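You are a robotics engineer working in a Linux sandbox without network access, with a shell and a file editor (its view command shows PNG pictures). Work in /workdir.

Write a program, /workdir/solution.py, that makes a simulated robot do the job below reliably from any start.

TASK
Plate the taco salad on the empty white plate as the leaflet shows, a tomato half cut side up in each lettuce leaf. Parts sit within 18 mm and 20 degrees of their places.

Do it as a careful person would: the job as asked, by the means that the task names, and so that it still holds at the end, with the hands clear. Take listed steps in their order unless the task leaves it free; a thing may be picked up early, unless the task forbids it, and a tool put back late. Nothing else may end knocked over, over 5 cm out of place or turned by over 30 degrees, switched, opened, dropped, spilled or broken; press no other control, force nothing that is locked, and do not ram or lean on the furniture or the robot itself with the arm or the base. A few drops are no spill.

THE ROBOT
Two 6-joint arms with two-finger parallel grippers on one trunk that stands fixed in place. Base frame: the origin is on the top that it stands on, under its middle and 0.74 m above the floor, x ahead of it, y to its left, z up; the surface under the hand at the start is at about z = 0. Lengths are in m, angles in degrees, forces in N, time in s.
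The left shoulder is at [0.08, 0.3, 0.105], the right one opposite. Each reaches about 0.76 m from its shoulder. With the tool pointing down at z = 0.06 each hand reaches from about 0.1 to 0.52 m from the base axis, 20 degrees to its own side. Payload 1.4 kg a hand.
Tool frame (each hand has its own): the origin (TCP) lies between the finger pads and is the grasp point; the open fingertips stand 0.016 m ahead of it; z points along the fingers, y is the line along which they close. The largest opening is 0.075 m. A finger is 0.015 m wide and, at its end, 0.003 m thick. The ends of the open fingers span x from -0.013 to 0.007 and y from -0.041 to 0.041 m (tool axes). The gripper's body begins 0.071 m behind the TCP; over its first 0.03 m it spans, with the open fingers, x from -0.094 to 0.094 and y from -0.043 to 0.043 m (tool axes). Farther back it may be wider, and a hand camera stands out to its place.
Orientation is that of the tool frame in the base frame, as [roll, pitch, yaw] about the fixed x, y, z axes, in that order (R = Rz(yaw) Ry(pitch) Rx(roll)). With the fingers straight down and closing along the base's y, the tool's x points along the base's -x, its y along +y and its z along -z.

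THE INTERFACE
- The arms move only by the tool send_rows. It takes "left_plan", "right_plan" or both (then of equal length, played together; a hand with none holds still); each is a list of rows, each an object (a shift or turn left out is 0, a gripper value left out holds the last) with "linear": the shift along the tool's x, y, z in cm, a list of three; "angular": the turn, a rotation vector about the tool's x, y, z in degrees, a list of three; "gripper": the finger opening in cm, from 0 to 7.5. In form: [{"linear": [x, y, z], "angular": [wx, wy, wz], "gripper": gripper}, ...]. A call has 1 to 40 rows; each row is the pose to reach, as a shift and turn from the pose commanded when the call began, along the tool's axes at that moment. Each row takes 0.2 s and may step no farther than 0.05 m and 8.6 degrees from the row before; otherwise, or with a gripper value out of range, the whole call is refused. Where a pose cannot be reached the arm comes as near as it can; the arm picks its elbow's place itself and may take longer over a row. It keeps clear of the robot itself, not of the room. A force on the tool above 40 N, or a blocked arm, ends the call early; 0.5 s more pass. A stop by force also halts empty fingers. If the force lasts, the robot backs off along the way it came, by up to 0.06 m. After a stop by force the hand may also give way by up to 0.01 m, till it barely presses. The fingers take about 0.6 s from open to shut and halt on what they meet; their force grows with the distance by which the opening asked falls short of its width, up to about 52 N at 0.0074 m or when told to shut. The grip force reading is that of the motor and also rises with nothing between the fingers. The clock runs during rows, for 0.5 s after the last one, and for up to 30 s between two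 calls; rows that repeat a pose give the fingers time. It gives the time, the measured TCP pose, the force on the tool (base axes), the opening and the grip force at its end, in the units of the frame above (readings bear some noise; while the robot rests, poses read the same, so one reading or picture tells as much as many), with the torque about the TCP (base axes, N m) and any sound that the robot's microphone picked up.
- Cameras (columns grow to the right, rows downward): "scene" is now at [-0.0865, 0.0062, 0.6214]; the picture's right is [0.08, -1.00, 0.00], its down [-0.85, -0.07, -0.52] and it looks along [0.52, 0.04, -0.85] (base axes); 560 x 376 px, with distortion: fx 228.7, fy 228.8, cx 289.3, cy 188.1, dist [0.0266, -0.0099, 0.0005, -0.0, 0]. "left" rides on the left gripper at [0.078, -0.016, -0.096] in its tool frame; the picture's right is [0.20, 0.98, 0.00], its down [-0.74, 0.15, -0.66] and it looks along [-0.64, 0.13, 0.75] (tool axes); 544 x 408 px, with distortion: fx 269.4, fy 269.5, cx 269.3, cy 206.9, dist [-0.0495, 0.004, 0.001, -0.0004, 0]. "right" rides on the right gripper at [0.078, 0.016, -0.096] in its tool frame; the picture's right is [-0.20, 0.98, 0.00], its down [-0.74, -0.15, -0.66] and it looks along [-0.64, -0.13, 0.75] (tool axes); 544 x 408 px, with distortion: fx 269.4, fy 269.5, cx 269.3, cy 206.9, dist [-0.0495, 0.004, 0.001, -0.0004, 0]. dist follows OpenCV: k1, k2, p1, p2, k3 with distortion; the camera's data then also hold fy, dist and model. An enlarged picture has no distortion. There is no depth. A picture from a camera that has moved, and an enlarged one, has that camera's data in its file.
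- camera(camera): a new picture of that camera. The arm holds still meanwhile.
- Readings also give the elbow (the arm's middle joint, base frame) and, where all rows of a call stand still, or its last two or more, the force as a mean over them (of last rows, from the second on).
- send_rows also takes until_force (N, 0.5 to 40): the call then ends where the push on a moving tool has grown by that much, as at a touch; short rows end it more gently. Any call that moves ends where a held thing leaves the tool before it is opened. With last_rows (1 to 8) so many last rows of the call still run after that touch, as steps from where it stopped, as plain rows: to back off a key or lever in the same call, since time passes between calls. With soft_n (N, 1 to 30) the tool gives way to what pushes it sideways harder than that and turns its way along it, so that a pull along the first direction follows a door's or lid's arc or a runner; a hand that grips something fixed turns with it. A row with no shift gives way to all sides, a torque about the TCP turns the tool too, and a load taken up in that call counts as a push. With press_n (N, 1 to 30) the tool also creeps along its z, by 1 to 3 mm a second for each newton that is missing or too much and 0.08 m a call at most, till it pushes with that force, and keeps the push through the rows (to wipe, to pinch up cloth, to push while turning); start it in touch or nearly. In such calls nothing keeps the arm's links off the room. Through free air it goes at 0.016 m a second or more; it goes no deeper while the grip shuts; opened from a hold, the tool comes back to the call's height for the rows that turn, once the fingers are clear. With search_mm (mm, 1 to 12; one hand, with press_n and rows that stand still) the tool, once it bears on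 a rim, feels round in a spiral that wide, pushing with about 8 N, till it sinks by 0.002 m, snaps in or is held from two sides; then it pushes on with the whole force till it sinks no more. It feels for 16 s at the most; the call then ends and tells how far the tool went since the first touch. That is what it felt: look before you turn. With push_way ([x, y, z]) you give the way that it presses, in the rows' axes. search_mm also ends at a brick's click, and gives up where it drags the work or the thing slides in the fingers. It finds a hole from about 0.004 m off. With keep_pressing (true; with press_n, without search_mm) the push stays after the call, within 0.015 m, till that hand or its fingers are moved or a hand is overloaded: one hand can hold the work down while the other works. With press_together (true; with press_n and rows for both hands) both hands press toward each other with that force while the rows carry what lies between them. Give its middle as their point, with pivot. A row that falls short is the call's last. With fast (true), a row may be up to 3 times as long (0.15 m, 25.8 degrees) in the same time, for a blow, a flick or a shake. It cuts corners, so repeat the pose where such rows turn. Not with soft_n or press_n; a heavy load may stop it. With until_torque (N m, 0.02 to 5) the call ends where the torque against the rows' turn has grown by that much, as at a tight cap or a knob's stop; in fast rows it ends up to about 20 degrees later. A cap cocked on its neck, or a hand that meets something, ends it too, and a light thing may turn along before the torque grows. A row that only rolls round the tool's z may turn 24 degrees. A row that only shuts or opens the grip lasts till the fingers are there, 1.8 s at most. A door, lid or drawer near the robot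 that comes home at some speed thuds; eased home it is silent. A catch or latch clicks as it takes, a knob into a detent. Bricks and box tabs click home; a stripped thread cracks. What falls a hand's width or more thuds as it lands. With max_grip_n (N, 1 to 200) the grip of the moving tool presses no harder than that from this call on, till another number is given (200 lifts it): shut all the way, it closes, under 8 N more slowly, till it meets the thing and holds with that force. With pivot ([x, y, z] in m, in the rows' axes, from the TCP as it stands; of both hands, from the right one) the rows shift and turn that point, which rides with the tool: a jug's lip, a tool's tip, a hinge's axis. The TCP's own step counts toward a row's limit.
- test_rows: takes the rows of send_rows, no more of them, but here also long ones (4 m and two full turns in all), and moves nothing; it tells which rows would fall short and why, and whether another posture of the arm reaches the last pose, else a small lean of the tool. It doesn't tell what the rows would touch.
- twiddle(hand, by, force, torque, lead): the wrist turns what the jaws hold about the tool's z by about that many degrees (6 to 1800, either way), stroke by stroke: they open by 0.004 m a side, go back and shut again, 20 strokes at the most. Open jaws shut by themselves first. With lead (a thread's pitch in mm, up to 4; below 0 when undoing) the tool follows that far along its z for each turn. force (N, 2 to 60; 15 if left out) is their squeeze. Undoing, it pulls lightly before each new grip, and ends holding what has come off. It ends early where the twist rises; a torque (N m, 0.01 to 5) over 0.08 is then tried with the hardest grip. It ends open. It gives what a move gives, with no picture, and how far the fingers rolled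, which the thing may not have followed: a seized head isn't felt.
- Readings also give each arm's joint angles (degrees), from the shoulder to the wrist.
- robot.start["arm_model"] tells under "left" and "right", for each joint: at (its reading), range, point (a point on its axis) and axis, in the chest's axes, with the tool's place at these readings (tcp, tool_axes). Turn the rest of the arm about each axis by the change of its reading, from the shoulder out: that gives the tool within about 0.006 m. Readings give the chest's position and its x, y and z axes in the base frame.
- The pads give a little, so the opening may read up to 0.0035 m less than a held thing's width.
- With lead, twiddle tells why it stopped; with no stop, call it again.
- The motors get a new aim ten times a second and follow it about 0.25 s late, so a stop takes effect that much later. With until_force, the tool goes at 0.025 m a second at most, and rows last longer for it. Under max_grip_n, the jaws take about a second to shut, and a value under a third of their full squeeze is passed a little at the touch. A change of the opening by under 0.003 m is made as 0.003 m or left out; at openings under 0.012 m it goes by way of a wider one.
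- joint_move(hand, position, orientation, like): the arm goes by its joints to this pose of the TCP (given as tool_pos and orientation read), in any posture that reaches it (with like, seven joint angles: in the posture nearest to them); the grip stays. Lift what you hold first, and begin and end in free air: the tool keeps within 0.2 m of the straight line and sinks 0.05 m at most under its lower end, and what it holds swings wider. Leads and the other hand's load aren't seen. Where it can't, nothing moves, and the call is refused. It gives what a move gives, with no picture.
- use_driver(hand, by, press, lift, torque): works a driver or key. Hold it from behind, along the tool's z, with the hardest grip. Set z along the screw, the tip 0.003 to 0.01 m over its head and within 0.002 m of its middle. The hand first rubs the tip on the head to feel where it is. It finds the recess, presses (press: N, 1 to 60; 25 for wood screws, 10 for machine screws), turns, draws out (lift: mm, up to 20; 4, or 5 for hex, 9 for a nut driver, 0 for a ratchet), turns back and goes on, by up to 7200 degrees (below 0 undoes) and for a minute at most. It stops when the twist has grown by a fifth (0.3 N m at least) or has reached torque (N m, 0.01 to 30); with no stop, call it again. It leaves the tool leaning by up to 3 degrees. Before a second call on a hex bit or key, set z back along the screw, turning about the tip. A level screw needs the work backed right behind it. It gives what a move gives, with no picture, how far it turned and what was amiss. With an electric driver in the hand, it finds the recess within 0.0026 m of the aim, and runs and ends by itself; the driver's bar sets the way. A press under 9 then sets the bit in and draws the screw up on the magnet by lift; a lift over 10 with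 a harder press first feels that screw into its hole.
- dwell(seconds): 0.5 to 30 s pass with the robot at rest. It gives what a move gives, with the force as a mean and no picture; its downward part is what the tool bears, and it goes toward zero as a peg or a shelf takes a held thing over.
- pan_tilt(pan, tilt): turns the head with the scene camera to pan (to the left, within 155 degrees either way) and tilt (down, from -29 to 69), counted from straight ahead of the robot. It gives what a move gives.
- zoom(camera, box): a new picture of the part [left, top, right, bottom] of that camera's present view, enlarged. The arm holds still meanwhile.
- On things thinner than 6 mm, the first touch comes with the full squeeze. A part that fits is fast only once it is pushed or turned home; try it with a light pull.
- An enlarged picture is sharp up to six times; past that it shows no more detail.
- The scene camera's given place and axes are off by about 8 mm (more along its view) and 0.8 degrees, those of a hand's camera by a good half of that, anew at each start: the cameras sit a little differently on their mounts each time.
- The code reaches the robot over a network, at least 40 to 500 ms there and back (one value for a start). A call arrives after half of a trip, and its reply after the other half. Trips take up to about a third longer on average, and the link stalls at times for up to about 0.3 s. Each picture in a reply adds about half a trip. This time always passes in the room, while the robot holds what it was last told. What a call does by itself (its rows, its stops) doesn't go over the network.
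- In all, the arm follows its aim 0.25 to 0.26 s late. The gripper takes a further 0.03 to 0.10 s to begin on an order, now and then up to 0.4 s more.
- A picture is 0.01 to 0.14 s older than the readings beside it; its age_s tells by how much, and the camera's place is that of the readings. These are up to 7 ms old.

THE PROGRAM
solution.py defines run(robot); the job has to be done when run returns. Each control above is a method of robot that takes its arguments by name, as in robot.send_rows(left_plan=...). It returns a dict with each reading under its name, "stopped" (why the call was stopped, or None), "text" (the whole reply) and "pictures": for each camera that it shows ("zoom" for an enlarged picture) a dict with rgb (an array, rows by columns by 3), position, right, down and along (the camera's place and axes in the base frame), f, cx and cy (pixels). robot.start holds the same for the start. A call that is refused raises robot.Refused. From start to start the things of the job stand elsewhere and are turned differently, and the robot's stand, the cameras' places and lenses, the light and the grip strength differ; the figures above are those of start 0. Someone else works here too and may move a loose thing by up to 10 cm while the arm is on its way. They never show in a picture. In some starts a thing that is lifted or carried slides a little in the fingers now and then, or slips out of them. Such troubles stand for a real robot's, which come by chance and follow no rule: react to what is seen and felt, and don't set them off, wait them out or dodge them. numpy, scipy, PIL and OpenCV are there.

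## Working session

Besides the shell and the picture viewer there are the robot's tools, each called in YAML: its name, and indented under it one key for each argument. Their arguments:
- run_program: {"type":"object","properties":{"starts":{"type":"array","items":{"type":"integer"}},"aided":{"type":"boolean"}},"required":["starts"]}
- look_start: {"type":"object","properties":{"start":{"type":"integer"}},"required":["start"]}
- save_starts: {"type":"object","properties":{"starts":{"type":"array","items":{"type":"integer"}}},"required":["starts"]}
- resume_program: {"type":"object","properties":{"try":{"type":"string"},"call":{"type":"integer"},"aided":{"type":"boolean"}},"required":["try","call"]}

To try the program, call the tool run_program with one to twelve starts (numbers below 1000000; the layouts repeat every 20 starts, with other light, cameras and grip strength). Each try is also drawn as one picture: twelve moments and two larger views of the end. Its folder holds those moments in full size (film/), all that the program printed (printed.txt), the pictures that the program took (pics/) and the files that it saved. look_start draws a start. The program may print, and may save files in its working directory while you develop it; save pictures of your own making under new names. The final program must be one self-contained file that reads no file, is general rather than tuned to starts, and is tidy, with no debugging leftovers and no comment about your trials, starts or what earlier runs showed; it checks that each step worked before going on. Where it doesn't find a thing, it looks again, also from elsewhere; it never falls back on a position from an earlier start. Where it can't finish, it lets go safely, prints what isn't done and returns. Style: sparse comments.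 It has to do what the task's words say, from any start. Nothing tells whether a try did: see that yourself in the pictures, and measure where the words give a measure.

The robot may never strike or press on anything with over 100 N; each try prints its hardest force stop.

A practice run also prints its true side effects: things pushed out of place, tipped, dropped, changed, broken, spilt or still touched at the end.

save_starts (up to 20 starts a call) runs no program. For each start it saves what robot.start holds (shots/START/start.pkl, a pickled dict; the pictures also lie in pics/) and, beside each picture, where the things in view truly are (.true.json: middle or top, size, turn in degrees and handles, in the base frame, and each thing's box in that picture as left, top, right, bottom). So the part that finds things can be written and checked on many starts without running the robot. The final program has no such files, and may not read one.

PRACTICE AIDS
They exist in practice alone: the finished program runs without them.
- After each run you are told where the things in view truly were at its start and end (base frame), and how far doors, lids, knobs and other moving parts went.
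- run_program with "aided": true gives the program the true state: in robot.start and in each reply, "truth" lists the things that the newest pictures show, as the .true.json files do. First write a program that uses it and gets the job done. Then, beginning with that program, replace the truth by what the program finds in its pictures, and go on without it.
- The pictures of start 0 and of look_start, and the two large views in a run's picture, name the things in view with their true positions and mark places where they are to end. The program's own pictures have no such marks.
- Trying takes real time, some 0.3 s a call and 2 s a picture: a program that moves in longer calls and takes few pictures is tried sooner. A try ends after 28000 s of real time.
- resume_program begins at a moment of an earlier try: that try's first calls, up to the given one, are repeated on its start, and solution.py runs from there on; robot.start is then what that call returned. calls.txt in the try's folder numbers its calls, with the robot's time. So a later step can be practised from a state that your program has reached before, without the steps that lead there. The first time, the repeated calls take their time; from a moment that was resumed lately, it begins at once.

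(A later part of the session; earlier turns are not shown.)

```bash
cd /workdir/dev; python t_tom.py '080_*' | cut -c1-130
```

```text
start71 r r0 89 leafmove [0. 0.] tom-leaf0 [2. 0.] tom-leaf1 [2. 0.] ('0.8', '1', '0', '105') y [0. 1.] z [ 0. -0.] x [-1.  0.]
start71 r r0 96 leafmove [-0. -1.] tom-leaf0 [0. 0.] tom-leaf1 [0. 1.] ('3.3', '1', '10', '49') y [0. 1.] z [0.1 0.1] x [-1.  0.]
start71 r r0 95 leafmove [3. 1.] tom-leaf0 [-0.  1.] tom-leaf1 [-3. -0.] ('7.3', '26', '27', '84') y [0. 1.] z [ 0.4 -0. ] x [-0.9
start73 r r0 93 leafmove [0. 0.] tom-leaf0 [-2.  1.] tom-leaf1 [-2.  1.] ('1.5', '11', '0', '68') y [ 0. -1.] z [-0.2 -0. ] x [1. 
start73 r r0 92 leafmove [ 1. -3.] tom-leaf0 [ 3. -5.] tom-leaf1 [ 2. -2.] ('5.3', '23', '10', '46') y [0.1 1. ] z [0.4 0.2] x [-0
start73 l r0 94 leafmove [-0.  3.] tom-leaf0 [1. 9.] tom-leaf1 [1. 6.] ('1.4', '0', '0', '121') y [0. 1.] z [-0.  0.] x [-1.  0.]
start80 r r0 93 leafmove [0. 0.] tom-leaf0 [2. 1.] tom-leaf1 [2. 1.] ('1.5', '1', '0', '95') y [0. 1.] z [ 0. -0.] x [-1. -0.]
start80 r r0 86 leafmove [0. 0.] tom-leaf0 [0. 0.] tom-leaf1 [0. 0.] ('3.2', '13', '10', '55') y [-0.  1.] z [ 0.3 -0.1] x [-1. -0
start80 r r0 95 leafmove [3. 0.] tom-leaf0 [ 0. -1.] tom-leaf1 [-3. -1.] ('9.9', '30', '23', '81') y [0. 1.] z [ 0.5 -0. ] x [-0.9
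start81 r r0 93 leafmove [-1.  0.] tom-leaf0 [-3. -2.] tom-leaf1 [-2. -2.] ('0.8', '0', '0', '89') y [-0.  1.] z [-0.  0.] x [-1. 
start81 r r0 95 leafmove [-2. -2.] tom-leaf0 [-1. -4.] tom-leaf1 [ 1. -2.] ('1.9', '10', '10', '40') y [0. 1.] z [0.3 0.1] x [-1. 
start81 r r0 94 leafmove [-5. -8.] tom-leaf0 [ -8. -11.] tom-leaf1 [-3. -3.] ('6.0', '20', '10', '53') y [-0.  1.] z [0.4 0.1] x [
start82 r r0 93 leafmove [-1. -1.] tom-leaf0 [-3. -4.] tom-leaf1 [-1. -4.] ('0.8', '0', '0', '108') y [-0.  1.] z [ 0. -0.] x [-1.
start82 r r0 94 leafmove [0. 0.] tom-leaf0 [ 0. -5.] tom-leaf1 [ 0. -5.] ('0.9', '0', '0', '55') y [-0.  1.] z [0.1 0.1] x [-1. -0
start82 r r0 94 leafmove [ 0. -1.] tom-leaf0 [ 2. -5.] tom-leaf1 [ 2. -4.] ('2.8', '11', '0', '46') y [-0.  1.] z [0.3 0. ] x [-1.
start83 r r0 94 leafmove [0. 0.] tom-leaf0 [-1. -2.] tom-leaf1 [-1. -2.] ('1.0', '0', '0', '69') y [0. 1.] z [0. 0.] x [-1.  0.]
start83 r r0 96 leafmove [-0. -2.] tom-leaf0 [ 1. -5.] tom-leaf1 [ 1. -3.] ('6.9', '23', '10', '38') y [0. 1.] z [0.4 0.2] x [-0.9
start83 l r0 94 leafmove [-1.  3.] tom-leaf0 [-2.  7.] tom-leaf1 [-0.  4.] ('0.8', '0', '0', '106') y [0. 1.] z [0. 0.] x [-1.  0.
start85 r r0 94 leafmove [-2. -5.] tom-leaf0 [ -1. -11.] tom-leaf1 [ 0. -7.] ('1.2', '1', '0', '86') y [-0.  1.] z [ 0. -0.] x [-1
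start85 r r0 95 leafmove [0. 0.] tom-leaf0 [-3. -3.] tom-leaf1 [-3. -3.] ('4.2', '20', '10', '39') y [-0.1  1. ] z [0.4 0.1] x [-0
start85 r r0 94 leafmove [ 4. -4.] tom-leaf0 [  4. -10.] tom-leaf1 [ 1. -6.] ('5.3', '27', '10', '44') y [-0.  1.] z [0.5 0. ] x [
start85 l r0 95 leafmove [4. 5.] tom-leaf0 [5. 7.] tom-leaf1 [1. 2.] ('1.4', '10', '0', '115') y [ 0.2 -1. ] z [-0.2 -0. ] x [1.  
start87 r r0 91 leafmove [0. 0.] tom-leaf0 [-0.  2.] tom-leaf1 [-0.  2.] ('1.1', '0', '0', '87') y [0.1 1. ] z [ 0. -0.] x [-1.   
start87 r r0 96 leafmove [3. 1.] tom-leaf0 [6. 6.] tom-leaf1 [3. 5.] ('3.6', '20', '10', '53') y [0. 1.] z [0.4 0. ] x [-0.9  0. ]
start88 r r0 89 leafmove [0. 0.] tom-leaf0 [-2. -0.] tom-leaf1 [-2. -0.] ('1.9', '11', '0', '62') y [ 0. -1.] z [-0.2  0. ] x [1. 
start88 r r0 95 leafmove [0. 0.] tom-leaf0 [1. 1.] tom-leaf1 [1. 1.] ('6.3', '28', '10', '41') y [-0.  1.] z [0.5 0.1] x [-0.9  0.
start88 l r0 94 leafmove [1. 0.] tom-leaf0 [-1.  2.] tom-leaf1 [-2.  2.] ('1.0', '0', '0', '114') y [-0.  1.] z [-0.  0.] x [-1. -
start91 r r0 89 leafmove [-0. -1.] tom-leaf0 [ 1. -3.] tom-leaf1 [ 1. -2.] ('0.7', '1', '0', '105') y [0. 1.] z [ 0. -0.] x [-1.  
start91 r r0 92 leafmove [0. 0.] tom-leaf0 [ 2. -1.] tom-leaf1 [ 2. -1.] ('1.2', '1', '0', '52') y [0. 1.] z [0.1 0.1] x [-1.  0.]
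start91 r r0 94 leafmove [ 5. -0.] tom-leaf0 [ 7. -2.] tom-leaf1 [ 2. -2.] ('8.7', '29', '23', '88') y [0.1 1. ] z [ 0.5 -0. ] x [
start93 l r0 93 leafmove [-1.  2.] tom-leaf0 [-1.  8.] tom-leaf1 [1. 6.] ('1.8', '4', '10', '94') y [0. 1.] z [ 0.1 -0. ] x [-1.  
start93 r r0 92 leafmove [ 2. -3.] tom-leaf0 [ 5. -5.] tom-leaf1 [ 3. -2.] ('7.2', '22', '10', '44') y [0. 1.] z [0.4 0.2] x [-0.9
start93 l r0 94 leafmove [0. 3.] tom-leaf0 [1. 9.] tom-leaf1 [1. 6.] ('1.2', '0', '0', '121') y [0.1 1. ] z [0. 0.] x [-1.   0.1]
start93 l r0 91 leafmove [-1.  2.] tom-leaf0 [1. 9.] tom-leaf1 [1. 7.] ('1.7', '10', '0', '123') y [0.1 1. ] z [ 0.2 -0. ] x [-1. 
start93 l r0 90 leafmove [2. 1.] tom-leaf0 [-0.  6.] tom-leaf1 [-2.  5.] ('1.7', '3', '10', '126') y [0.1 1. ] z [ 0. -0.] x [-1. 
start97 r r0 93 leafmove [-0. -1.] tom-leaf0 [-2. -2.] tom-leaf1 [-2. -2.] ('3.0', '9', '0', '95') y [-0.  1.] z [-0.2 -0. ] x [-1
start97 r r0 93 leafmove [ 0. -2.] tom-leaf0 [-1. -3.] tom-leaf1 [-1. -1.] ('4.4', '10', '10', '35') y [-0.  1.] z [0.2 0.2] x [-1
start97 l r0 93 leafmove [2. 1.] tom-leaf0 [ 4. -0.] tom-leaf1 [ 3. -1.] ('1.8', '10', '0', '119') y [-0.  1.] z [0.2 0. ] x [-1. 
[93.1  0.4 -0.3  0.5 -0.4  0.1 -0.2] [2.2 1.9 2.2 2.9 5.2 1.8 3.3]
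```

```bash
cd /workdir; ls; wc -l src/*.py; cat build.sh; cat src/g_main.py
```

```text
__pycache__
build.sh
dev
pics
runs
shots
solution.py
src
start0
  215 src/a_base.py
  261 src/b_arm.py
  250 src/c_vision.py
  155 src/d_calib.py
  250 src/e_table.py
  231 src/f_plan.py
  428 src/g_main.py
 1790 total
#!/bin/sh
cd /workdir
if [ "$1" = final ]; then cat src/*.py | grep -v '#D$' > solution.py; else cat src/*.py dev/spy.py > solution.py; fi
python -m py_compile solution.py


# ----------------------------------------------------------------- the job

MOST_TRIES = 5


def name_of(place):
    kind, bearing = place
    return kind if bearing is None else f'{kind} at {bearing} degrees'


class Cook:
    def __init__(self, robot):
        self.robot = robot
        self.head = Head(robot)
        self.arms = [Arm(robot, side) for side in ('left', 'right')]
        self.table = Table(self.head)
        self.planner = Planner(self.table, self.arms)
        self.tries = {place: 0 for step in STEPS for place in step}
        self.passed = set()

    def park(self):
        """Swings the arms aside, out of the head's sight and out of each other's way."""
        for arm in self.arms:
            for _ in range(3):
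                if not arm.parked:
                    arm.parked = arm.move(*self.planner.way(arm, arm.folded(arm.outward * 110 * DEG, 0.28)), grip=0.075)
                if not arm.parked:
                    front = arm.folded(-arm.outward * 0.7, 0.25)
                    arm.move(shifted(arm.tool, 0.3 * (front - arm.tool)[:3, 3] * [1, 1, 0]), speed=0.08)
            if not arm.parked:
                raise Trouble(f'the {arm.side} arm is blocked')

    def find_setting(self):
        """Finds the plate and the leaflet."""
        table = self.table
        for pan, tilt in ((8, 54), (-20, 50), (35, 50), (8, 40)):
            self.robot.pan_tilt(pan=pan, tilt=tilt)
            view = self.head.look()
            table.plate = find_rim(view)[0]
            table.leaflet = None if table.plate is None else find_leaflet(view, table.plate)
            if table.leaflet is not None:
                self.head.white = plate_colour(view, table.plate)
                return
        raise Trouble('the plate or the leaflet was not found')

    def view_plate(self, arm):
        """Views of the plate from the hand and from the head, taken while the plate stood still."""
        table = self.table
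        for _ in range(4):
            x, y, _ = table.plate - arm.chain.base
            shots = []
            for roll, back, height in ((-1.2, 0.07, 0.1), (0.0, 0.08, 0.11), (1.2, 0.07, 0.1), (0.3, 0.075, 0.075)):
                yaw = np.arctan2(y, x) + roll * arm.outward
                tool = pose(rot_z(yaw) @ DOWN, table.plate - back * heading(yaw) + height * UP)
                arm.move(*(self.planner.way(arm, tool) if arm.parked else [tool]))
                shots.append((arm.look(), arm.read))
            self.park()
            moved = table.follow_plate(self.head.look())
            overview = self.head.zoom(ring(0.17, 0.02) + table.plate)
            if max(moved, table.follow_plate(overview)) < 0.008:
                arm.white = np.mean([plate_colour(view, table.plate) for view, _ in shots], 0)
                return arm, shots, overview
        raise Trouble('the plate does not stand still')

    def prepare(self):
        table = self.table
        self.park()
        self.find_setting()
        calibrate(self.head, [self.view_plate(arm) for arm in self.arms])
        table.follow_plate(self.head.look())
        found = find_leaflet(self.head.view, table.plate)
        table.leaflet = table.leaflet if found is None else found
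        table.facing = table_direction(self.head.view, yaw_of(table.leaflet))
        log('facing', table.facing / DEG, round(yaw_of(table.leaflet) / DEG, 1), 'plate', table.plate * 1e3)  #D

    def search_by_hand(self, kind):
        """Looks over the table from the hands, for a part that the head doesn't see."""
        table, planner = self.table, self.planner
        for arm in self.arms:
            side = arm.outward
            to_plate = arm.chain.azimuth(pose(DOWN, table.plate))
            for azimuth, out in ((to_plate, 0.42), (to_plate, 0.2), (-1.2 * side, 0.2), (-0.3 * side, 0.25),
                                 (-0.2 * side, 0.42), (0.3 * side, 0.4), (0.4 * side, 0.2), (1.1 * side, 0.2)):
                tool = arm.leaned(pose(rot_z(azimuth) @ DOWN, arm.chain.base + out * heading(azimuth) + 0.13 * UP))
                room = min(planner.hand_rooms(tool[None], 0.075, None, tool).min(), planner.wall_room(tool))
                if kind in table.missing() and room > 0.02:
                    arm.move(*planner.way(arm, tool))
                    table.detect([Matcher(arm.look(), tool[:3, 3] * [1, 1, 0])])
            self.park()

    def shown(self, place):
        """The pose that the leaflet shows for this place."""
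        kind, bearing = place
        angle = (bearing or 0) * DEG
        out = 0 if bearing is None else CIRCLE
        return resting(kind, self.table.layout @ pose(rot_z(angle + FACING.get(kind, 0)), out * heading(angle)), FLOOR)

    def target(self, place):
        """The pose to aim at: the one shown, but for a tomato the nearest in the middle of the leaf that lies there."""
        T = self.shown(place)
        leaf = self.occupant(('leaf', place[1]), 1.5) if place[0] == 'tomato' else None
        if not leaf:
            return T
        along = np.clip(apply(inv(leaf.T), T[:3, 3])[0] / 2, -0.003, 0.003)
        return resting('tomato', pose(T[:3, :3], apply(leaf.T, np.array([along, 0, 0]))), FLOOR + LEAF_FLOOR)

    def fault(self, part, place):
        """How far the part is from this place, as a share of what is allowed."""
        target = self.target(place)
        away = max(gap(part.T, target), gap(part.T, self.shown(place)))
        turn = wrap(yaw_of(part.T) - yaw_of(target), PERIOD[part.kind]) if part.kind in PERIOD else 0.0
        return max(away / 0.018, abs(turn) / (20 * DEG), tilt_of(part.T) / (32 * DEG))

    def occupant(self, place, leeway=None):
        lenient = place in self.passed or self.tries[place] > 1.9 or place[0] == 'tomato'
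        leeway = leeway or (0.82 if lenient else 0.62)
        return next((part for part in self.table.parts
                     if part.kind == place[0] and self.fault(part, place) < leeway), None)

    def open_places(self):
        """The places still to be filled in the first step that has any."""
        self.passed |= {place for place in self.tries if self.occupant(place)}
        for step in STEPS:
            places = [place for place in step if not self.occupant(place) and self.tries[place] < MOST_TRIES]
            if places:
                return places
        return []

    def choose(self, places):
        """The next move: the place, the part, the arm, and the spot to stop at if it can't go straight there."""
        table, transfer = self.table, self.planner.transfer
        settled = [self.occupant(place, None if tries < MOST_TRIES else 2) for place, tries in self.tries.items()]
        pairs = [(place, part, self.target(place)) for place in places for part in table.parts
                 if part.kind == place[0] and part not in settled]
        pairs = ([pair for pair in pairs if gap(pair[1].T, pair[2]) < 0.04]
                 or [pair for pair in pairs if table.on_plate(pair[1].T)] or pairs)
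        options = [(transfer(arm, part, target)[0] + 8 * gap(part.T, target) + 2 * part.snags, place, part, arm, None)
                   for place, part, target in pairs for arm in self.arms]
        direct = min((option[0] for option in options), default=0)
        for part, (place, _, target) in {pair[1]: pair for pair in pairs}.items():
            if direct > (40 if part.stops or gap(part.T, target) < 0.04 else 7.5) and part.stops < 4:
                spot = self.planner.halfway(part, target)
                options += [(transfer(arm, part, spot, True)[0] + 6 + 8 * gap(part.T, target), place, part, arm, spot)
                            for arm in self.arms]
        log('options', [(round(o[0], 1), o[1][1], o[3].side[0], o[4] is not None) for o in sorted(options, key=lambda o: o[0])[:2]])  #D
        return min(options, key=lambda option: option[0])[1:] if options else None

    def grasp_in_reach(self, arm, part, target, free, keep):
        """The cheapest tool pose on the part at which the arm stays clear of the robot."""
        planner = self.planner
        for _ in range(8):
            cost, tool = planner.transfer(arm, part, target, free, keep)
            if cost > 80:
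                planner.failed = [(which, T, min(weight, 10)) for which, T, weight in planner.failed]
                break
            if planner.body_room(tool) > 0.06 or arm.reaches(*self.way_above(arm, tool), tool):
                return tool
            log('  refused', round(cost, 1), round(self.planner.body_room(tool) * 1e3))  #D
            planner.avoid(arm, tool, 100)
        raise OutOfReach(f'no grasp on the {part.kind} is in reach')

    def way_above(self, arm, tool):
        above = shifted(tool, 0.06 * UP)
        if arm.parked:
            return self.planner.way(arm, above)
        return [shifted(arm.tool, 0.02 * UP), shifted(above, 0.02 * UP), above]

    def hover(self, arm, part, tool):
        """Looks at the part from above this tool pose. A small shift is put down to the hand's reckoning."""
        if not arm.move(*self.way_above(arm, tool)):
            self.planner.avoid(arm, tool, 20)
            raise Trouble(f'the hand did not get above the {part.kind}')
        before, perch = part.T, part.perch
        margin = 0.08 if part.kind in self.table.fallen else 0.04
        matcher = Matcher(arm.look(part.surroundings(margin)), part.T[:3, 3])
        seen = self.table.track(matcher, part, 0.012, close=True)
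        log('  hover', part.kind, seen, part.verdict, 'shift', (part.T - before)[:3, 3] * 1e3, 'z', round(part.points[:, 2].min() * 1e3, 1), 'tilt', round(tilt_of(part.T) / DEG), truth_of(part))  #D
        keep_view('hover', matcher.view, part, before, arm)  #D
        if seen is False:
            self.table.parts.remove(part)
            self.table.disproved.append(part)
        if seen is False or seen is None and not self.table.on_plate(part.T):
            self.planner.avoid(arm, tool, 3)
            raise Trouble(f'the {part.kind} is not where it was')
        if perch == part.perch == 0 and gap(before, part.T) < 0.028:
            error = (before - part.T)[:3, 3] * [1, 1, 0]
            arm.correct(error)
            part.T = shifted(part.T, error)

    def plan_pick(self, arm, part, target, free):
        """The tool's pose and opening for the grasp, checked by the hand's camera."""
        tool = self.grasp_in_reach(arm, part, target, free, None)
        for _ in range(3):
            self.hover(arm, part, tool)
            planned, tool = tool, self.grasp_in_reach(arm, part, target, free, tool)
            if gap(tool, arm.tool) < 0.035 and turn_from(planned, tool) < 25 * DEG:
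                width = WIDTH[part.kind]
                room = self.planner.hand_rooms(tool[None], width + 0.011, part, part.T).min()
                return tool, width + (0.0102 if room < 0.004 else 2 * min(room + 0.002, 0.011))
        raise Trouble(f'the {part.kind} does not show clearly')

    def pick(self, arm, part, tool, opening):
        arm.move(shifted(tool, -0.04 * tool[:3, 2]), grip=opening, speed=0.1)
        there = arm.approach(tool, -0.02 * tool[:3, 2])
        high = arm.tool[2, 3] - tool[2, 3]
        there = there and high < (0.009 if part.kind == 'bowl' else 0.014)
        if there and high > 0.004 and part.kind != 'bowl':
            part.T = shifted(part.T, high * UP)
        if there:
            close_on(arm, part, tool)
        held = there and holding(arm, part)
        log('  shut', held, arm.width, arm.squeeze, 'tilt', slant(tool), 'opening', round(opening * 1e3), 'elbow', round(arm.chain.inverse(tool)[2] / DEG))  #D
        if not held:
            self.planner.avoid(arm, tool, 3)
            raise Trouble(f'the fingers missed the {part.kind}')

    def in_hand(self, arm, part, grasp, view):
        """The grasp as the hand's camera shows it. Its distance from the camera is taken as known."""
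        expected = arm.tool @ inv(grasp)
        matcher = Matcher(view, expected[:3, 3])
        sight = (expected - view.T)[:3, 3] / np.linalg.norm((expected - view.T)[:3, 3])
        loose = 0.12 if part.kind in PERIOD else 0.03

        def cost(poses):
            slid = (poses - expected)[:, :3, 3]
            return (matcher.misfit(part.kind, poses) + (slid @ sight / 0.006) ** 2
                    + 0.02 * np.log1p((slid ** 2).sum(1) / 0.003 ** 2)
                    + 0.03 * (turn_from(expected, poses) / loose) ** 2)

        T = search(cost, expected, np.repeat([0.004, loose], 3))
        verdict = matcher.verdict(part.kind, T)
        log('  in hand', round(verdict, 2), arm.tool[:3, :3].T @ (T - expected)[:3, 3] * 1e3, np.degrees(arm.tool[:3, :3].T @ rotvec(T[:3, :3] @ expected[:3, :3].T)), arm.width, arm.squeeze, truth_of(Part(part.kind, T)))  #D
        keep_view('hand', view, Part(part.kind, T), expected, arm)  #D
        if verdict > 1.1 and not holding(arm, part):
            raise Trouble(f'the {part.kind} slipped')
        return inv(T) @ arm.tool if verdict <= 1.1 else grasp

    def carry(self, arm, part, end):
        """Brings the part to above this tool pose."""
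        grasp = inv(part.T) @ arm.tool
        for speed in (0.15, 0.06):
            arrived = arm.move(*self.planner.route(arm, part, arm.tool, end), speed=speed)
            part.T = arm.tool @ inv(grasp)
            if arrived:
                return
            if not holding(arm, part):
                raise Trouble(f'the {part.kind} slipped')
        raise Trouble(f'the arm was stopped with the {part.kind}')

    def align(self, arm, view):
        """Corrects the hand's reckoning and its view by the plate's rim. Tells whether the rim is in its place."""
        plate = self.table.plate
        ahead = (PLATE_RIM + plate)[(PLATE_RIM + plate - view.T[:3, 3]) @ view.T[:3, 2] > 0.04]
        due = np.isfinite(sample(woodiness(view), view.project(ahead))).sum() if len(ahead) else 0
        fits = [match_rim(view, plate, arm.tool[:3, 3], *settings)
                for settings in (((0.004, 0.012), (14, 7, 3)), ((0.008, 0.015), (30, 14, 7, 3)))]
        counts = [len(edges[0]) for edges, _ in fits]
        best = int(counts[1] > 1.2 * counts[0])
        error = fits[best][1][:3]
        log('  rim', counts, due, error * 1e3)  #D
        if counts[best] > max(18, 0.35 * due) and np.linalg.norm(error) < 0.03:
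            arm.correct(error)
            view.T, view.height_doubt = shifted(view.T, error), 0.002
            return True
        return due < 30

    def put(self, arm, part, target, free):
        grasp, tool = inv(part.T) @ arm.tool, None
        for _ in range(4):
            planned, (cost, tool) = tool, self.planner.set_down(arm, part, grasp, target, free, tool)
            log('  set down', round(cost, 1), 'tilt', slant(tool), 'lean', round(tilt_of(tool @ inv(grasp)) / DEG), 'off', ((tool @ inv(grasp)) - target)[:3, 3] * 1e3, 'elbow', round(arm.chain.inverse(tool)[2] / DEG), level=1 if planned is not None else 2)  #D
            if cost > 80:
                raise Trouble(f'there is no way to set the {part.kind} down')
            if planned is not None and gap(tool, arm.tool) < 0.025 and turn_from(planned, tool) < 20 * DEG:
                break
            self.carry(arm, part, tool)
            view = arm.look()
            grasp = self.in_hand(arm, part, grasp, view)
            view.blocked |= grown(view.cover(apply(arm.tool @ inv(grasp), SHAPES[part.kind])), 12)
            found = self.align(arm, view)
            part.T = arm.tool @ inv(grasp)
            if not found and not free:
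                raise Trouble('the plate is not where it was')
        # Inside a leaf the fingers open higher up, where they don't push against its ends.
        self.lower(arm, part, shifted(tool, (0.0035 if part.kind == 'tomato' and not free else 0.001) * UP))
        part.T = resting(part.kind, levelled(part.T), apply(target, SHAPES[part.kind])[:, 2].min())
        self.let_go(arm)
        arm.move(shifted(arm.tool, 0.025 * UP), grip=0.075)
        view = arm.look()
        if self.align(arm, view):
            self.table.track(Matcher(view, part.T[:3, 3]), part, 0.005, close=True)
        log('  put', part.verdict, (part.T - target)[:3, 3] * 1e3, 'yaw', round(wrap(yaw_of(part.T) - yaw_of(target), np.pi) / DEG), 'tilt', round(tilt_of(part.T) / DEG), truth_of(part))  #D
        keep_view('put', view, part, target, arm)  #D

    def lower(self, arm, part, tool):
        """Comes down with the part onto this tool pose."""
        grasp = inv(part.T) @ arm.tool
        arm.move(shifted(tool, UP * (arm.tool[2, 3] - tool[2, 3])), speed=0.1)
        arm.approach(tool, 0.014 * UP)
        if holding(arm, part) and arm.tool[2, 3] > tool[2, 3] + 0.009:
            arm.approach(tool, 0.014 * UP)
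        part.T = arm.tool @ inv(grasp)
        if holding(arm, part) and arm.tool[2, 3] > tool[2, 3] + 0.014:
            raise Trouble(f'the {part.kind} did not come down')

    def let_go(self, arm):
        arm.release()
        back = shifted(arm.tool, -0.025 * arm.tool[:3, 2])
        arm.move(back, shifted(back, 0.025 * UP), speed=0.08)

    def put_back(self, arm, part, start):
        """Returns a part that is still held to where it was taken from. Tells whether it got there."""
        with contextlib.suppress(Trouble, self.robot.Refused):
            if holding(arm, part):
                self.carry(arm, part, start)
                self.lower(arm, part, shifted(start, 0.001 * UP))
        return holding(arm, part)

    def bring(self, place, part, arm, spot):
        """Moves the part to its place, or to this spot on the way."""
        table, free = self.table, spot is not None
        target = spot if free else self.target(place)
        tool, opening = self.plan_pick(arm, part, target, free)
        if self.occupant(place) is part:
            self.passed.add(place)
            return
        self.tries[place] += 0 if free else 0.6
        riders = [(other, inv(part.T) @ other.T) for other in table.parts
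                  if other.kind == 'tomato' and holds(part, other.T)]
        start = None
        try:
            self.pick(arm, part, tool, opening)
            start, part.perch, part.snags = tool, 0.0, 0
            table.fallen.discard(part.kind)
            for rider, _ in riders:
                table.parts.remove(rider)
            self.put(arm, part, target, free)
        except (Trouble, self.robot.Refused):
            if start is not None and not self.put_back(arm, part, start):
                table.parts.remove(part)
                table.fallen.add(part.kind)
            self.let_go(arm)
            raise
        finally:
            for rider, seat in riders * (start is not None):
                rider.T = part.T @ seat
                table.parts.append(rider)

    def undone(self):
        return [place for place in self.tries if not self.occupant(place, 1)]

    def work(self):
        for _ in range(50):
            self.park()
            self.table.survey()
            report(self)  #D
            places = self.open_places()
            if not places:
                return
            choice = self.choose(places)
            if choice is None:
                self.tries[places[0]] += 2
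                self.search_by_hand(places[0][0])
                continue
            place, part, arm, spot = choice
            self.tries[place] += 0.4 if spot is None else 0.2
            part.stops += spot is not None
            try:
                self.bring(*choice)
            except (Trouble, self.robot.Refused) as trouble:
                print(f'{trouble}; looking again')
                if isinstance(trouble, OutOfReach):
                    part.snags += 1
                else:
                    arm.errors.clear()


def hook(arm, bowl, tool):
    """Takes the brittle bowl without squeezing it: it hangs by its wall, jammed between the nearly shut fingers."""
    grasp = inv(bowl.T) @ tool
    arm.grip(0.0135)
    if arm.squeeze > 1.3:
        log('  not astride', arm.width, arm.squeeze)  #D
        return
    arm.grip(WIDTH['bowl'])
    log('  narrowed', arm.width, arm.squeeze)  #D
    for goal in (canted(tool, bowl), shifted(canted(tool, bowl), 0.022 * UP)):
        if not arm.move(goal, speed=0.04):
            arm.move(goal, speed=0.04)
        log('  canted', arm.width, arm.squeeze)  #D
    bowl.T = arm.tool @ inv(grasp)


def close_on(arm, part, tool):
    if part.kind == 'bowl':
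        hook(arm, part, tool)
    elif part.kind in SQUEEZE:
        arm.grip(0, max_grip_n=SQUEEZE[part.kind])
        arm.settle()
    else:
        arm.pinch(WIDTH[part.kind])


def holding(arm, part):
    if part.kind == 'bowl':
        return arm.squeeze > 1.8 and arm.width < 0.011
    return arm.squeeze >= TOUCH and -0.011 < arm.width - WIDTH[part.kind] < 0.005


def run(robot):
    robot = Spy(robot)  #D
    cook = Cook(robot)
    atexit.register(final, cook)  #D
    try:
        cook.prepare()
        cook.work()
        if cook.undone():
            cook.tries.update(dict.fromkeys(cook.undone(), MOST_TRIES - 2))
            cook.work()
    except (Trouble, robot.Refused) as trouble:
        print(f'Giving up: {trouble}')
    with contextlib.suppress(Trouble, robot.Refused):
        cook.park()
    undone = [name_of(place) for place in cook.undone()]
    print('Not done: ' + ', '.join(undone) if undone else 'The taco salad is plated.')
    final(cook)  #D
```

```bash
cd /workdir; cat src/f_plan.py
```

```text
# ---------------------------------------------------------------- planning

# The leaflet's steps: each part with its bearing from the plate's middle, counted from the far side.
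STEPS = [[('bowl', None)],
         [('leaf', 0), ('leaf', 68), ('leaf', -68)],
         [('tomato', 0), ('tomato', 68), ('tomato', -68)],
         [('sour cream', -156), ('salsa', 156)],
         [('lime', 115), ('lime', -115)]]
CIRCLE = 0.091
FACING = {'bowl': -90 * DEG, 'leaf': 90 * DEG, 'lime': -90 * DEG}
PERIOD = {'bowl': 360 * DEG, 'leaf': 180 * DEG, 'lime': 360 * DEG}
FOOTPRINT = {'bowl': (0.059, 0.059), 'leaf': (0.0425, 0.023), 'lime': (0.023, 0.014), 'tomato': (0.0155, 0.0155),
             'salsa': (0.0225, 0.0225), 'sour cream': (0.0225, 0.0225)}
WIDTH = {'bowl': 0.007, 'leaf': 0.046, 'lime': 0.042, 'tomato': 0.0304, 'salsa': 0.045, 'sour cream': 0.045}
# The grip force, in N, for the parts that are firm enough to shut on.
SQUEEZE = {'lime': 4, 'salsa': 6, 'sour cream': 6}
# How far a part may lean when it is set down, in degrees.
LEAN = {'bowl': 0, 'leaf': 12, 'lime': 8, 'tomato': 20, 'salsa': 3, 'sour cream': 3}
HAND_BALLS = np.array([[0, 0, 0, 0.025], [-0.004, 0, -0.06, 0.068],
                       [0.071, 0, -0.1, 0.036], [-0.045, 0, -0.092, 0.081]])
NEVER = 1e3


def grasps(kind):
    """Tool poses in the part's frame, by style and spin; those of one style differ by the part's symmetry."""
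    def grasp(spin, roll, pitch, point, depth):
        R = rot_z(spin * DEG) @ rot([roll * DEG, 0, 0]) @ rot([0, pitch * DEG, 0]) @ DOWN
        return pose(R, point + R @ [0.002, 0, depth - 0.016])

    pitches = (-30, -20, -10, 0, 10, 20, 30)
    if kind == 'bowl':
        return np.array([[grasp(fold + side * 90, side * 26, pitch, heading(fold * DEG) * 0.0475 + 0.016 * UP, 0.008)]
                         for fold in np.arange(22.5, 360, 45) for side in (-1, 1) for pitch in (-12, 0, 12)])
    if kind == 'lime':
        return np.array([[grasp(spin, roll, pitch, np.array([0, -0.0045, -0.004]), 0.004)]
                         for spin in (-90, 90) for roll in (-5, 0, 5) for pitch in (-55, -45, *pitches, 45, 55)])
    if kind == 'leaf':
        return np.array([[grasp(spin, roll, pitch, 0.01 * UP, 0.013) for spin in (0, 180)]
                         for roll in (-8, 0, 8) for pitch in pitches])
    if kind == 'tomato':
        return np.array([[grasp(spin, roll, pitch, 0.007 * UP, 0.0095) for spin in range(0, 360, 15)]
                         for roll in (-10, 0, 10) for pitch in (-50, -40, *pitches, 40, 50)])
    return np.array([[grasp(spin, roll, pitch, 0.005 * UP, 0.011) for spin in range(0, 360, 15)]
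                     for roll in (-4, 0, 4) for pitch in pitches])


GRASPS = {kind: grasps(kind) for kind in STOCK}


def canted(tools, bowl):
    """The tool poses, leaned away from the bowl about the fingertips till its wall jams between the fingers."""
    tips = tools @ pose(p=0.016 * UP)
    out = (tips - bowl.T)[..., :3, 3] * [1, 1, 0]
    out /= np.linalg.norm(out, axis=-1, keepdims=True)
    angle = 16 * DEG + np.maximum(0, -out @ bowl.T[:3, 2])
    turn = rot(np.cross(UP, out) * angle[..., None])
    return pose(turn @ tips[..., :3, :3], tips[..., :3, 3]) @ pose(p=-0.016 * UP)


class Planner:
    """Chooses grasps and set-down poses that the arms reach with room to spare."""

    def __init__(self, table, arms):
        self.table, self.arms = table, arms
        self.failed = []

    def avoid(self, arm, tool, cost):
        self.failed.append((arm, tool, cost))

    def body_room(self, tools):
        """Roughly how far the hand stays from the head's post and the arms' feet."""
        balls, rooms = apply(tools, HAND_BALLS[:, :3]), []
        for start, way, radius in [(np.zeros(3), np.array([-0.16, 0, 0.6]), 0.03),
                                   *((arm.chain.base, 0.098 * UP, 0.062) for arm in self.arms)]:
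            share = np.clip((balls - start) @ way / (way @ way), 0, 1)
            rooms.append(np.linalg.norm(balls - start - share[..., None] * way, axis=-1) - radius - HAND_BALLS[:, 3])
        return np.min(rooms, (0, -1))

    def wall_room(self, tools):
        """How far the hand stays from the wall behind the leaflet."""
        ahead = apply(inv(self.table.leaflet) @ tools, np.array([[-0.048, 0, -0.16], [0.0, 0, -0.06]]))[..., 0]
        return SHEET[2, 0] - 0.115 - ahead.max(-1)

    def way(self, arm, goal):
        """Poses that lead high over the table and round the post to this one, drawn in if the wall may be near."""
        stops = [shifted(T, UP * max(0, 0.125 - T[2, 3])) for T in (arm.tool, goal)]
        if self.table.leaflet is None or self.wall_room(arm.between(*stops)).min() < 0.01:
            bearings = [np.arctan2(*(T[:3, 3] - arm.chain.base)[1::-1]) for T in stops]
            stops[1:1] = [arm.folded(arm.outward * max(arm.outward * bearing, -1.0)) for bearing in bearings]
        for i in range(len(stops) - 1, 0, -1):
            leg = arm.between(stops[i - 1], stops[i])
            room = self.body_room(leg)
            if room.min() < min(0.02, room[0] - 0.004, room[-1] - 0.004) and abs(leg[room.argmin(), 1, 3]) < 0.2:
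                stops.insert(i, shifted(leg[room.argmin()], [0.04 - room.min(), 0, 0]))
        return [*stops, goal]

    def rooms(self, points, part, around):
        """How far these sets of points stay from each thing but this part; around is the pose that it has or gets."""
        table = self.table
        x, y, z = np.moveaxis(apply(inv(table.leaflet), points), -1, 0)
        out = np.linalg.norm(points[..., :2] - table.plate[:2], axis=-1)
        rooms = [np.maximum(0.48 * z - 0.88 * x - 0.012, np.abs(y) - 0.22),
                 np.maximum(np.abs(out - 0.142) - 0.004, z - 0.022)]
        for other in table.parts:
            if other is not part and gap(other.T, around) < 0.26:
                a, b = FOOTPRINT[other.kind]
                x, y, _ = np.moveaxis((points - other.T[:3, 3]) @ rot_z(yaw_of(other.T)), -1, 0)
                size = np.hypot(x / a, y / b) + 1e-6
                aside = (size - 1) * size / (np.hypot(x / a ** 2, y / b ** 2) + 1e-6)
                if part and part.kind == 'tomato' and holds(other, around):
                    aside = np.abs(aside) - 0.002
                rooms.append(np.maximum(aside, z - other.points[:, 2].max()))
        return np.min(rooms, -1)

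    def hand_rooms(self, tools, opening, part, around):
        """The same for the hand at these poses and on its way there, and for its body over the table."""
        fingers = np.vstack([finger_points(opening, -1), finger_points(opening, 1)])
        points = apply(tools, np.vstack([BODY, fingers, fingers[::3] - 0.025 * UP]))
        return np.vstack([self.rooms(points, part, around), points[:, :len(BODY), 2].min(1) - 0.015])

    def costs(self, arm, tools, extra, opening, part, around, level, wanted):
        """The cost of each tool pose, from its reach, its tilt and the room round the hand."""
        slack = arm.slack(tools)[1]
        tips = apply(tools, np.array([[x, side * opening / 2, 0.016] for x in (-0.006, 0.005) for side in (-1, 1)]))
        cost = (extra + (np.arccos(-tools[:, 2, 2].clip(-1, 1)) / (22 * DEG)) ** 2 + NEVER * (slack < 0)
                + np.maximum(0, 1 - slack / (6 * DEG)) ** 2 + 4 * np.maximum(0, 1 - slack / (1.5 * DEG)) ** 2
                + (np.maximum(0, 0.012 - np.minimum(self.body_room(tools), self.wall_room(tools))) / 0.007) ** 2
                + (np.maximum(0, level + 0.003 - tips[..., 2].min(1)) / 0.002) ** 2)
        order = np.argsort(cost)
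        cost[order[600:]] += NEVER
        order = order[cost[order] < NEVER]
        if len(order):
            rooms = self.hand_rooms(tools[order], opening, part, around)
            cost[order] += ((np.maximum(0, wanted - rooms.min(0)) / 0.0025) ** 2
                            + (((0.014 - rooms.clip(0, 0.014)) / 0.009) ** 2).sum(0))
        return cost

    def set_down(self, arm, part, grasp, target, free, keep=None):
        """The cheapest way to stand the part on the target with this grasp: its cost and the tool's pose.

        Given a planned pose to keep near, it may twist and lean more, as the grasp is never quite the planned one."""
        kind, width, lean = part.kind, WIDTH[part.kind], LEAN[part.kind]
        period = 15 * DEG if free or kind not in PERIOD else PERIOD[kind]
        spins = wrap(np.arange(round(2 * np.pi / period)) * period)
        twists, sizes = np.zeros(1), [lean / 2, lean] if lean else []
        if keep is not None:
            twists, sizes = np.radians([0, -6, 6] if period > 1 else [0]), [*sizes, lean + 3, lean + 7]
        leans = np.vstack([[0, 0, 0], *(ring(size * DEG, 0, count=8) for size in sizes)])
        nudges = np.zeros((1, 3))
        if kind in ('leaf', 'lime') and not free:
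            nudges = np.vstack([nudges, ring(0.0035, 0, count=8)]) @ target[:3, :3].T
        level = apply(target, SHAPES[kind])[:, 2].min()
        turns = target[:3, :3] @ rot_z(np.add.outer(spins, twists).ravel())
        poses = resting(kind, pose(rot(leans) @ turns[:, None], target[:3, 3]), level)
        poses = shifted(poses[:, :, None], nudges)
        turning = np.add.outer((kind in ('bowl', 'lime')) * np.sqrt(np.abs(spins)), 2.0 * (twists != 0))
        leaning = 1.5 * (np.linalg.norm(leans, axis=1) / (max(lean, 4) * DEG)) ** 2
        extra = (turning.reshape(-1, 1, 1) + leaning[:, None] + 0.7 * nudges.any(1)).ravel()
        tools = poses.reshape(-1, 4, 4) @ grasp
        cost = self.costs(arm, tools, extra + turn_from(keep, tools), width + 0.007, part, target, level, 0.005)
        return cost.min(), tools[cost.argmin()]

    def transfer(self, arm, part, target, free=False, keep=None):
        """The cheapest way for this arm to bring the part to the target: its cost and the tool's pose at the pick."""
        styles = GRASPS[part.kind]
        tools = (part.T @ styles).reshape(-1, 4, 4)
        failed = [(T, cost) for which, T, cost in self.failed if which is arm and gap(T, part.T) < 0.07]
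        extra = turn_from(keep, tools) + sum(cost * np.exp(-(turn_from(T, tools) / 0.35) ** 2) for T, cost in failed)
        setting = WIDTH[part.kind] + 0.011, part, part.T, part.points[:, 2].min(), 0.006
        if part.kind == 'bowl':
            over_lettuce = styles[:, 0, 0, 3] > 0
            extra = extra + over_lettuce + self.costs(arm, canted(tools, part), -4, *setting)
        picks = self.costs(arm, tools, extra, *setting).reshape(styles.shape[:2])
        best = (NEVER, None)
        for style in np.argsort(picks.min(1)):
            if picks[style].min() < best[0]:
                grasp = styles[style, picks[style].argmin()]
                cost = picks[style].min() + self.set_down(arm, part, grasp, target, free)[0]
                if cost < best[0]:
                    best = (cost, part.T @ grasp)
        return best

    def halfway(self, part, target):
        """A free spot that both arms reach, before the plate or on it."""
        table = self.table
        grid = np.array([[x, y, 0.0] for x in np.arange(-0.3, 0.11, 0.015) for y in np.arange(-0.15, 0.151, 0.015)])
        size, out = max(FOOTPRINT[part.kind]), np.linalg.norm(grid, axis=1)
        keep = (out < 0.125 - min(FOOTPRINT[part.kind]) - 0.005) | (out > 0.15 + size) & (grid[:, 0] < 0)
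        spots, on_plate = apply(table.layout, grid[keep]), out[keep] < 0.13
        room = np.array([min([gap(other.T, pose(p=spot)) - max(FOOTPRINT[other.kind]) for other in table.parts
                              if other is not part] + [np.linalg.norm(spot) - 0.08]) for spot in spots])
        far = np.max([np.abs(np.linalg.norm(spots - arm.chain.base, axis=1) - 0.32) for arm in self.arms], 0)
        cost = (far / 0.08) ** 2 + (np.maximum(0, size + 0.03 - room) / 0.015) ** 2 + 1.0 * on_plate
        best = cost.argmin()
        return resting(part.kind, pose(target[:3, :3], spots[best]), FLOOR * on_plate[best])

    def detour(self, arm, part, start, end):
        """The stops of a way between two tool poses that carries the part over as few others as may be."""
        direct, seat = arm.between(start, end), inv(start) @ part.T
        aside = heading(np.arctan2(*(end - start)[1::-1, 3]) + np.pi / 2)
        ways = [[start, end]] + [[start, shifted(middle, by * aside), end] for middle in direct[15:46:15]
                                 for by in np.arange(-0.15, 0.16, 0.03) if abs(by) < gap(start, end) - 0.02]
        paths = [np.concatenate([arm.between(A, B)[::2] for A, B in zip(way, way[1:])]) for way in ways]
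        margins = np.array([[arm.slack(path)[1].min() / 5, self.body_room(path).min() - 0.015,
                             self.wall_room(path).min() - 0.075] for path in paths])
        costs = NEVER * (margins < np.minimum(margins[0] - 0.002, 0)).any(1)
        for i, path in enumerate(paths):
            spots = (path @ seat)[:, :2, 3]
            risk = 1 + 1.0 * (np.abs(np.linalg.norm(spots - self.table.plate[:2], axis=1) - 0.135) < 0.02)
            for other in self.table.parts:
                room = np.linalg.norm(spots - other.T[:2, 3], axis=1) - max(FOOTPRINT[other.kind])
                weight = 0 if other is part else 30 if other.kind == 'bowl' else 6
                risk += weight * np.clip(1 - (room - 0.7 * min(FOOTPRINT[part.kind])) / 0.012, 0, 1)
            costs[i] += np.linalg.norm(np.diff(spots, axis=0), axis=1) @ risk[1:] + 0.05 * (i > 0)
        log('  detour', costs.argmin(), round(costs[0], 2), round(costs.min(), 2), level=1 if costs.argmin() else 2)  #D
        return ways[costs.argmin()]

    def route(self, arm, part, start, end):
        """Poses that carry the part low from above one tool pose to above another."""
        grasp, stops = inv(part.T) @ start, self.detour(arm, part, start, end)
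        shape = apply(inv(grasp), SHAPES[part.kind][::4])
        sag = np.clip(arm.aim[2, 3] - arm.read[2, 3] + 0.002, 0.011, 0.025)
        for height in sag + np.array([0.031, 0.046, 0.069]):
            raised = [shifted(T, UP * (height - apply(T, shape)[:, 2].min())) for T in stops]
            path = arm.leaned(np.concatenate([arm.between(A, B)[2::3] for A, B in zip(raised, raised[1:])]))
            if all(self.rooms(apply(T, shape), part, T).min() > 0.007
                   and self.hand_rooms(T[None], arm.width, part, T).min() > 0.007 for T in shifted(path, -sag * UP)):
                break
        return raised
```

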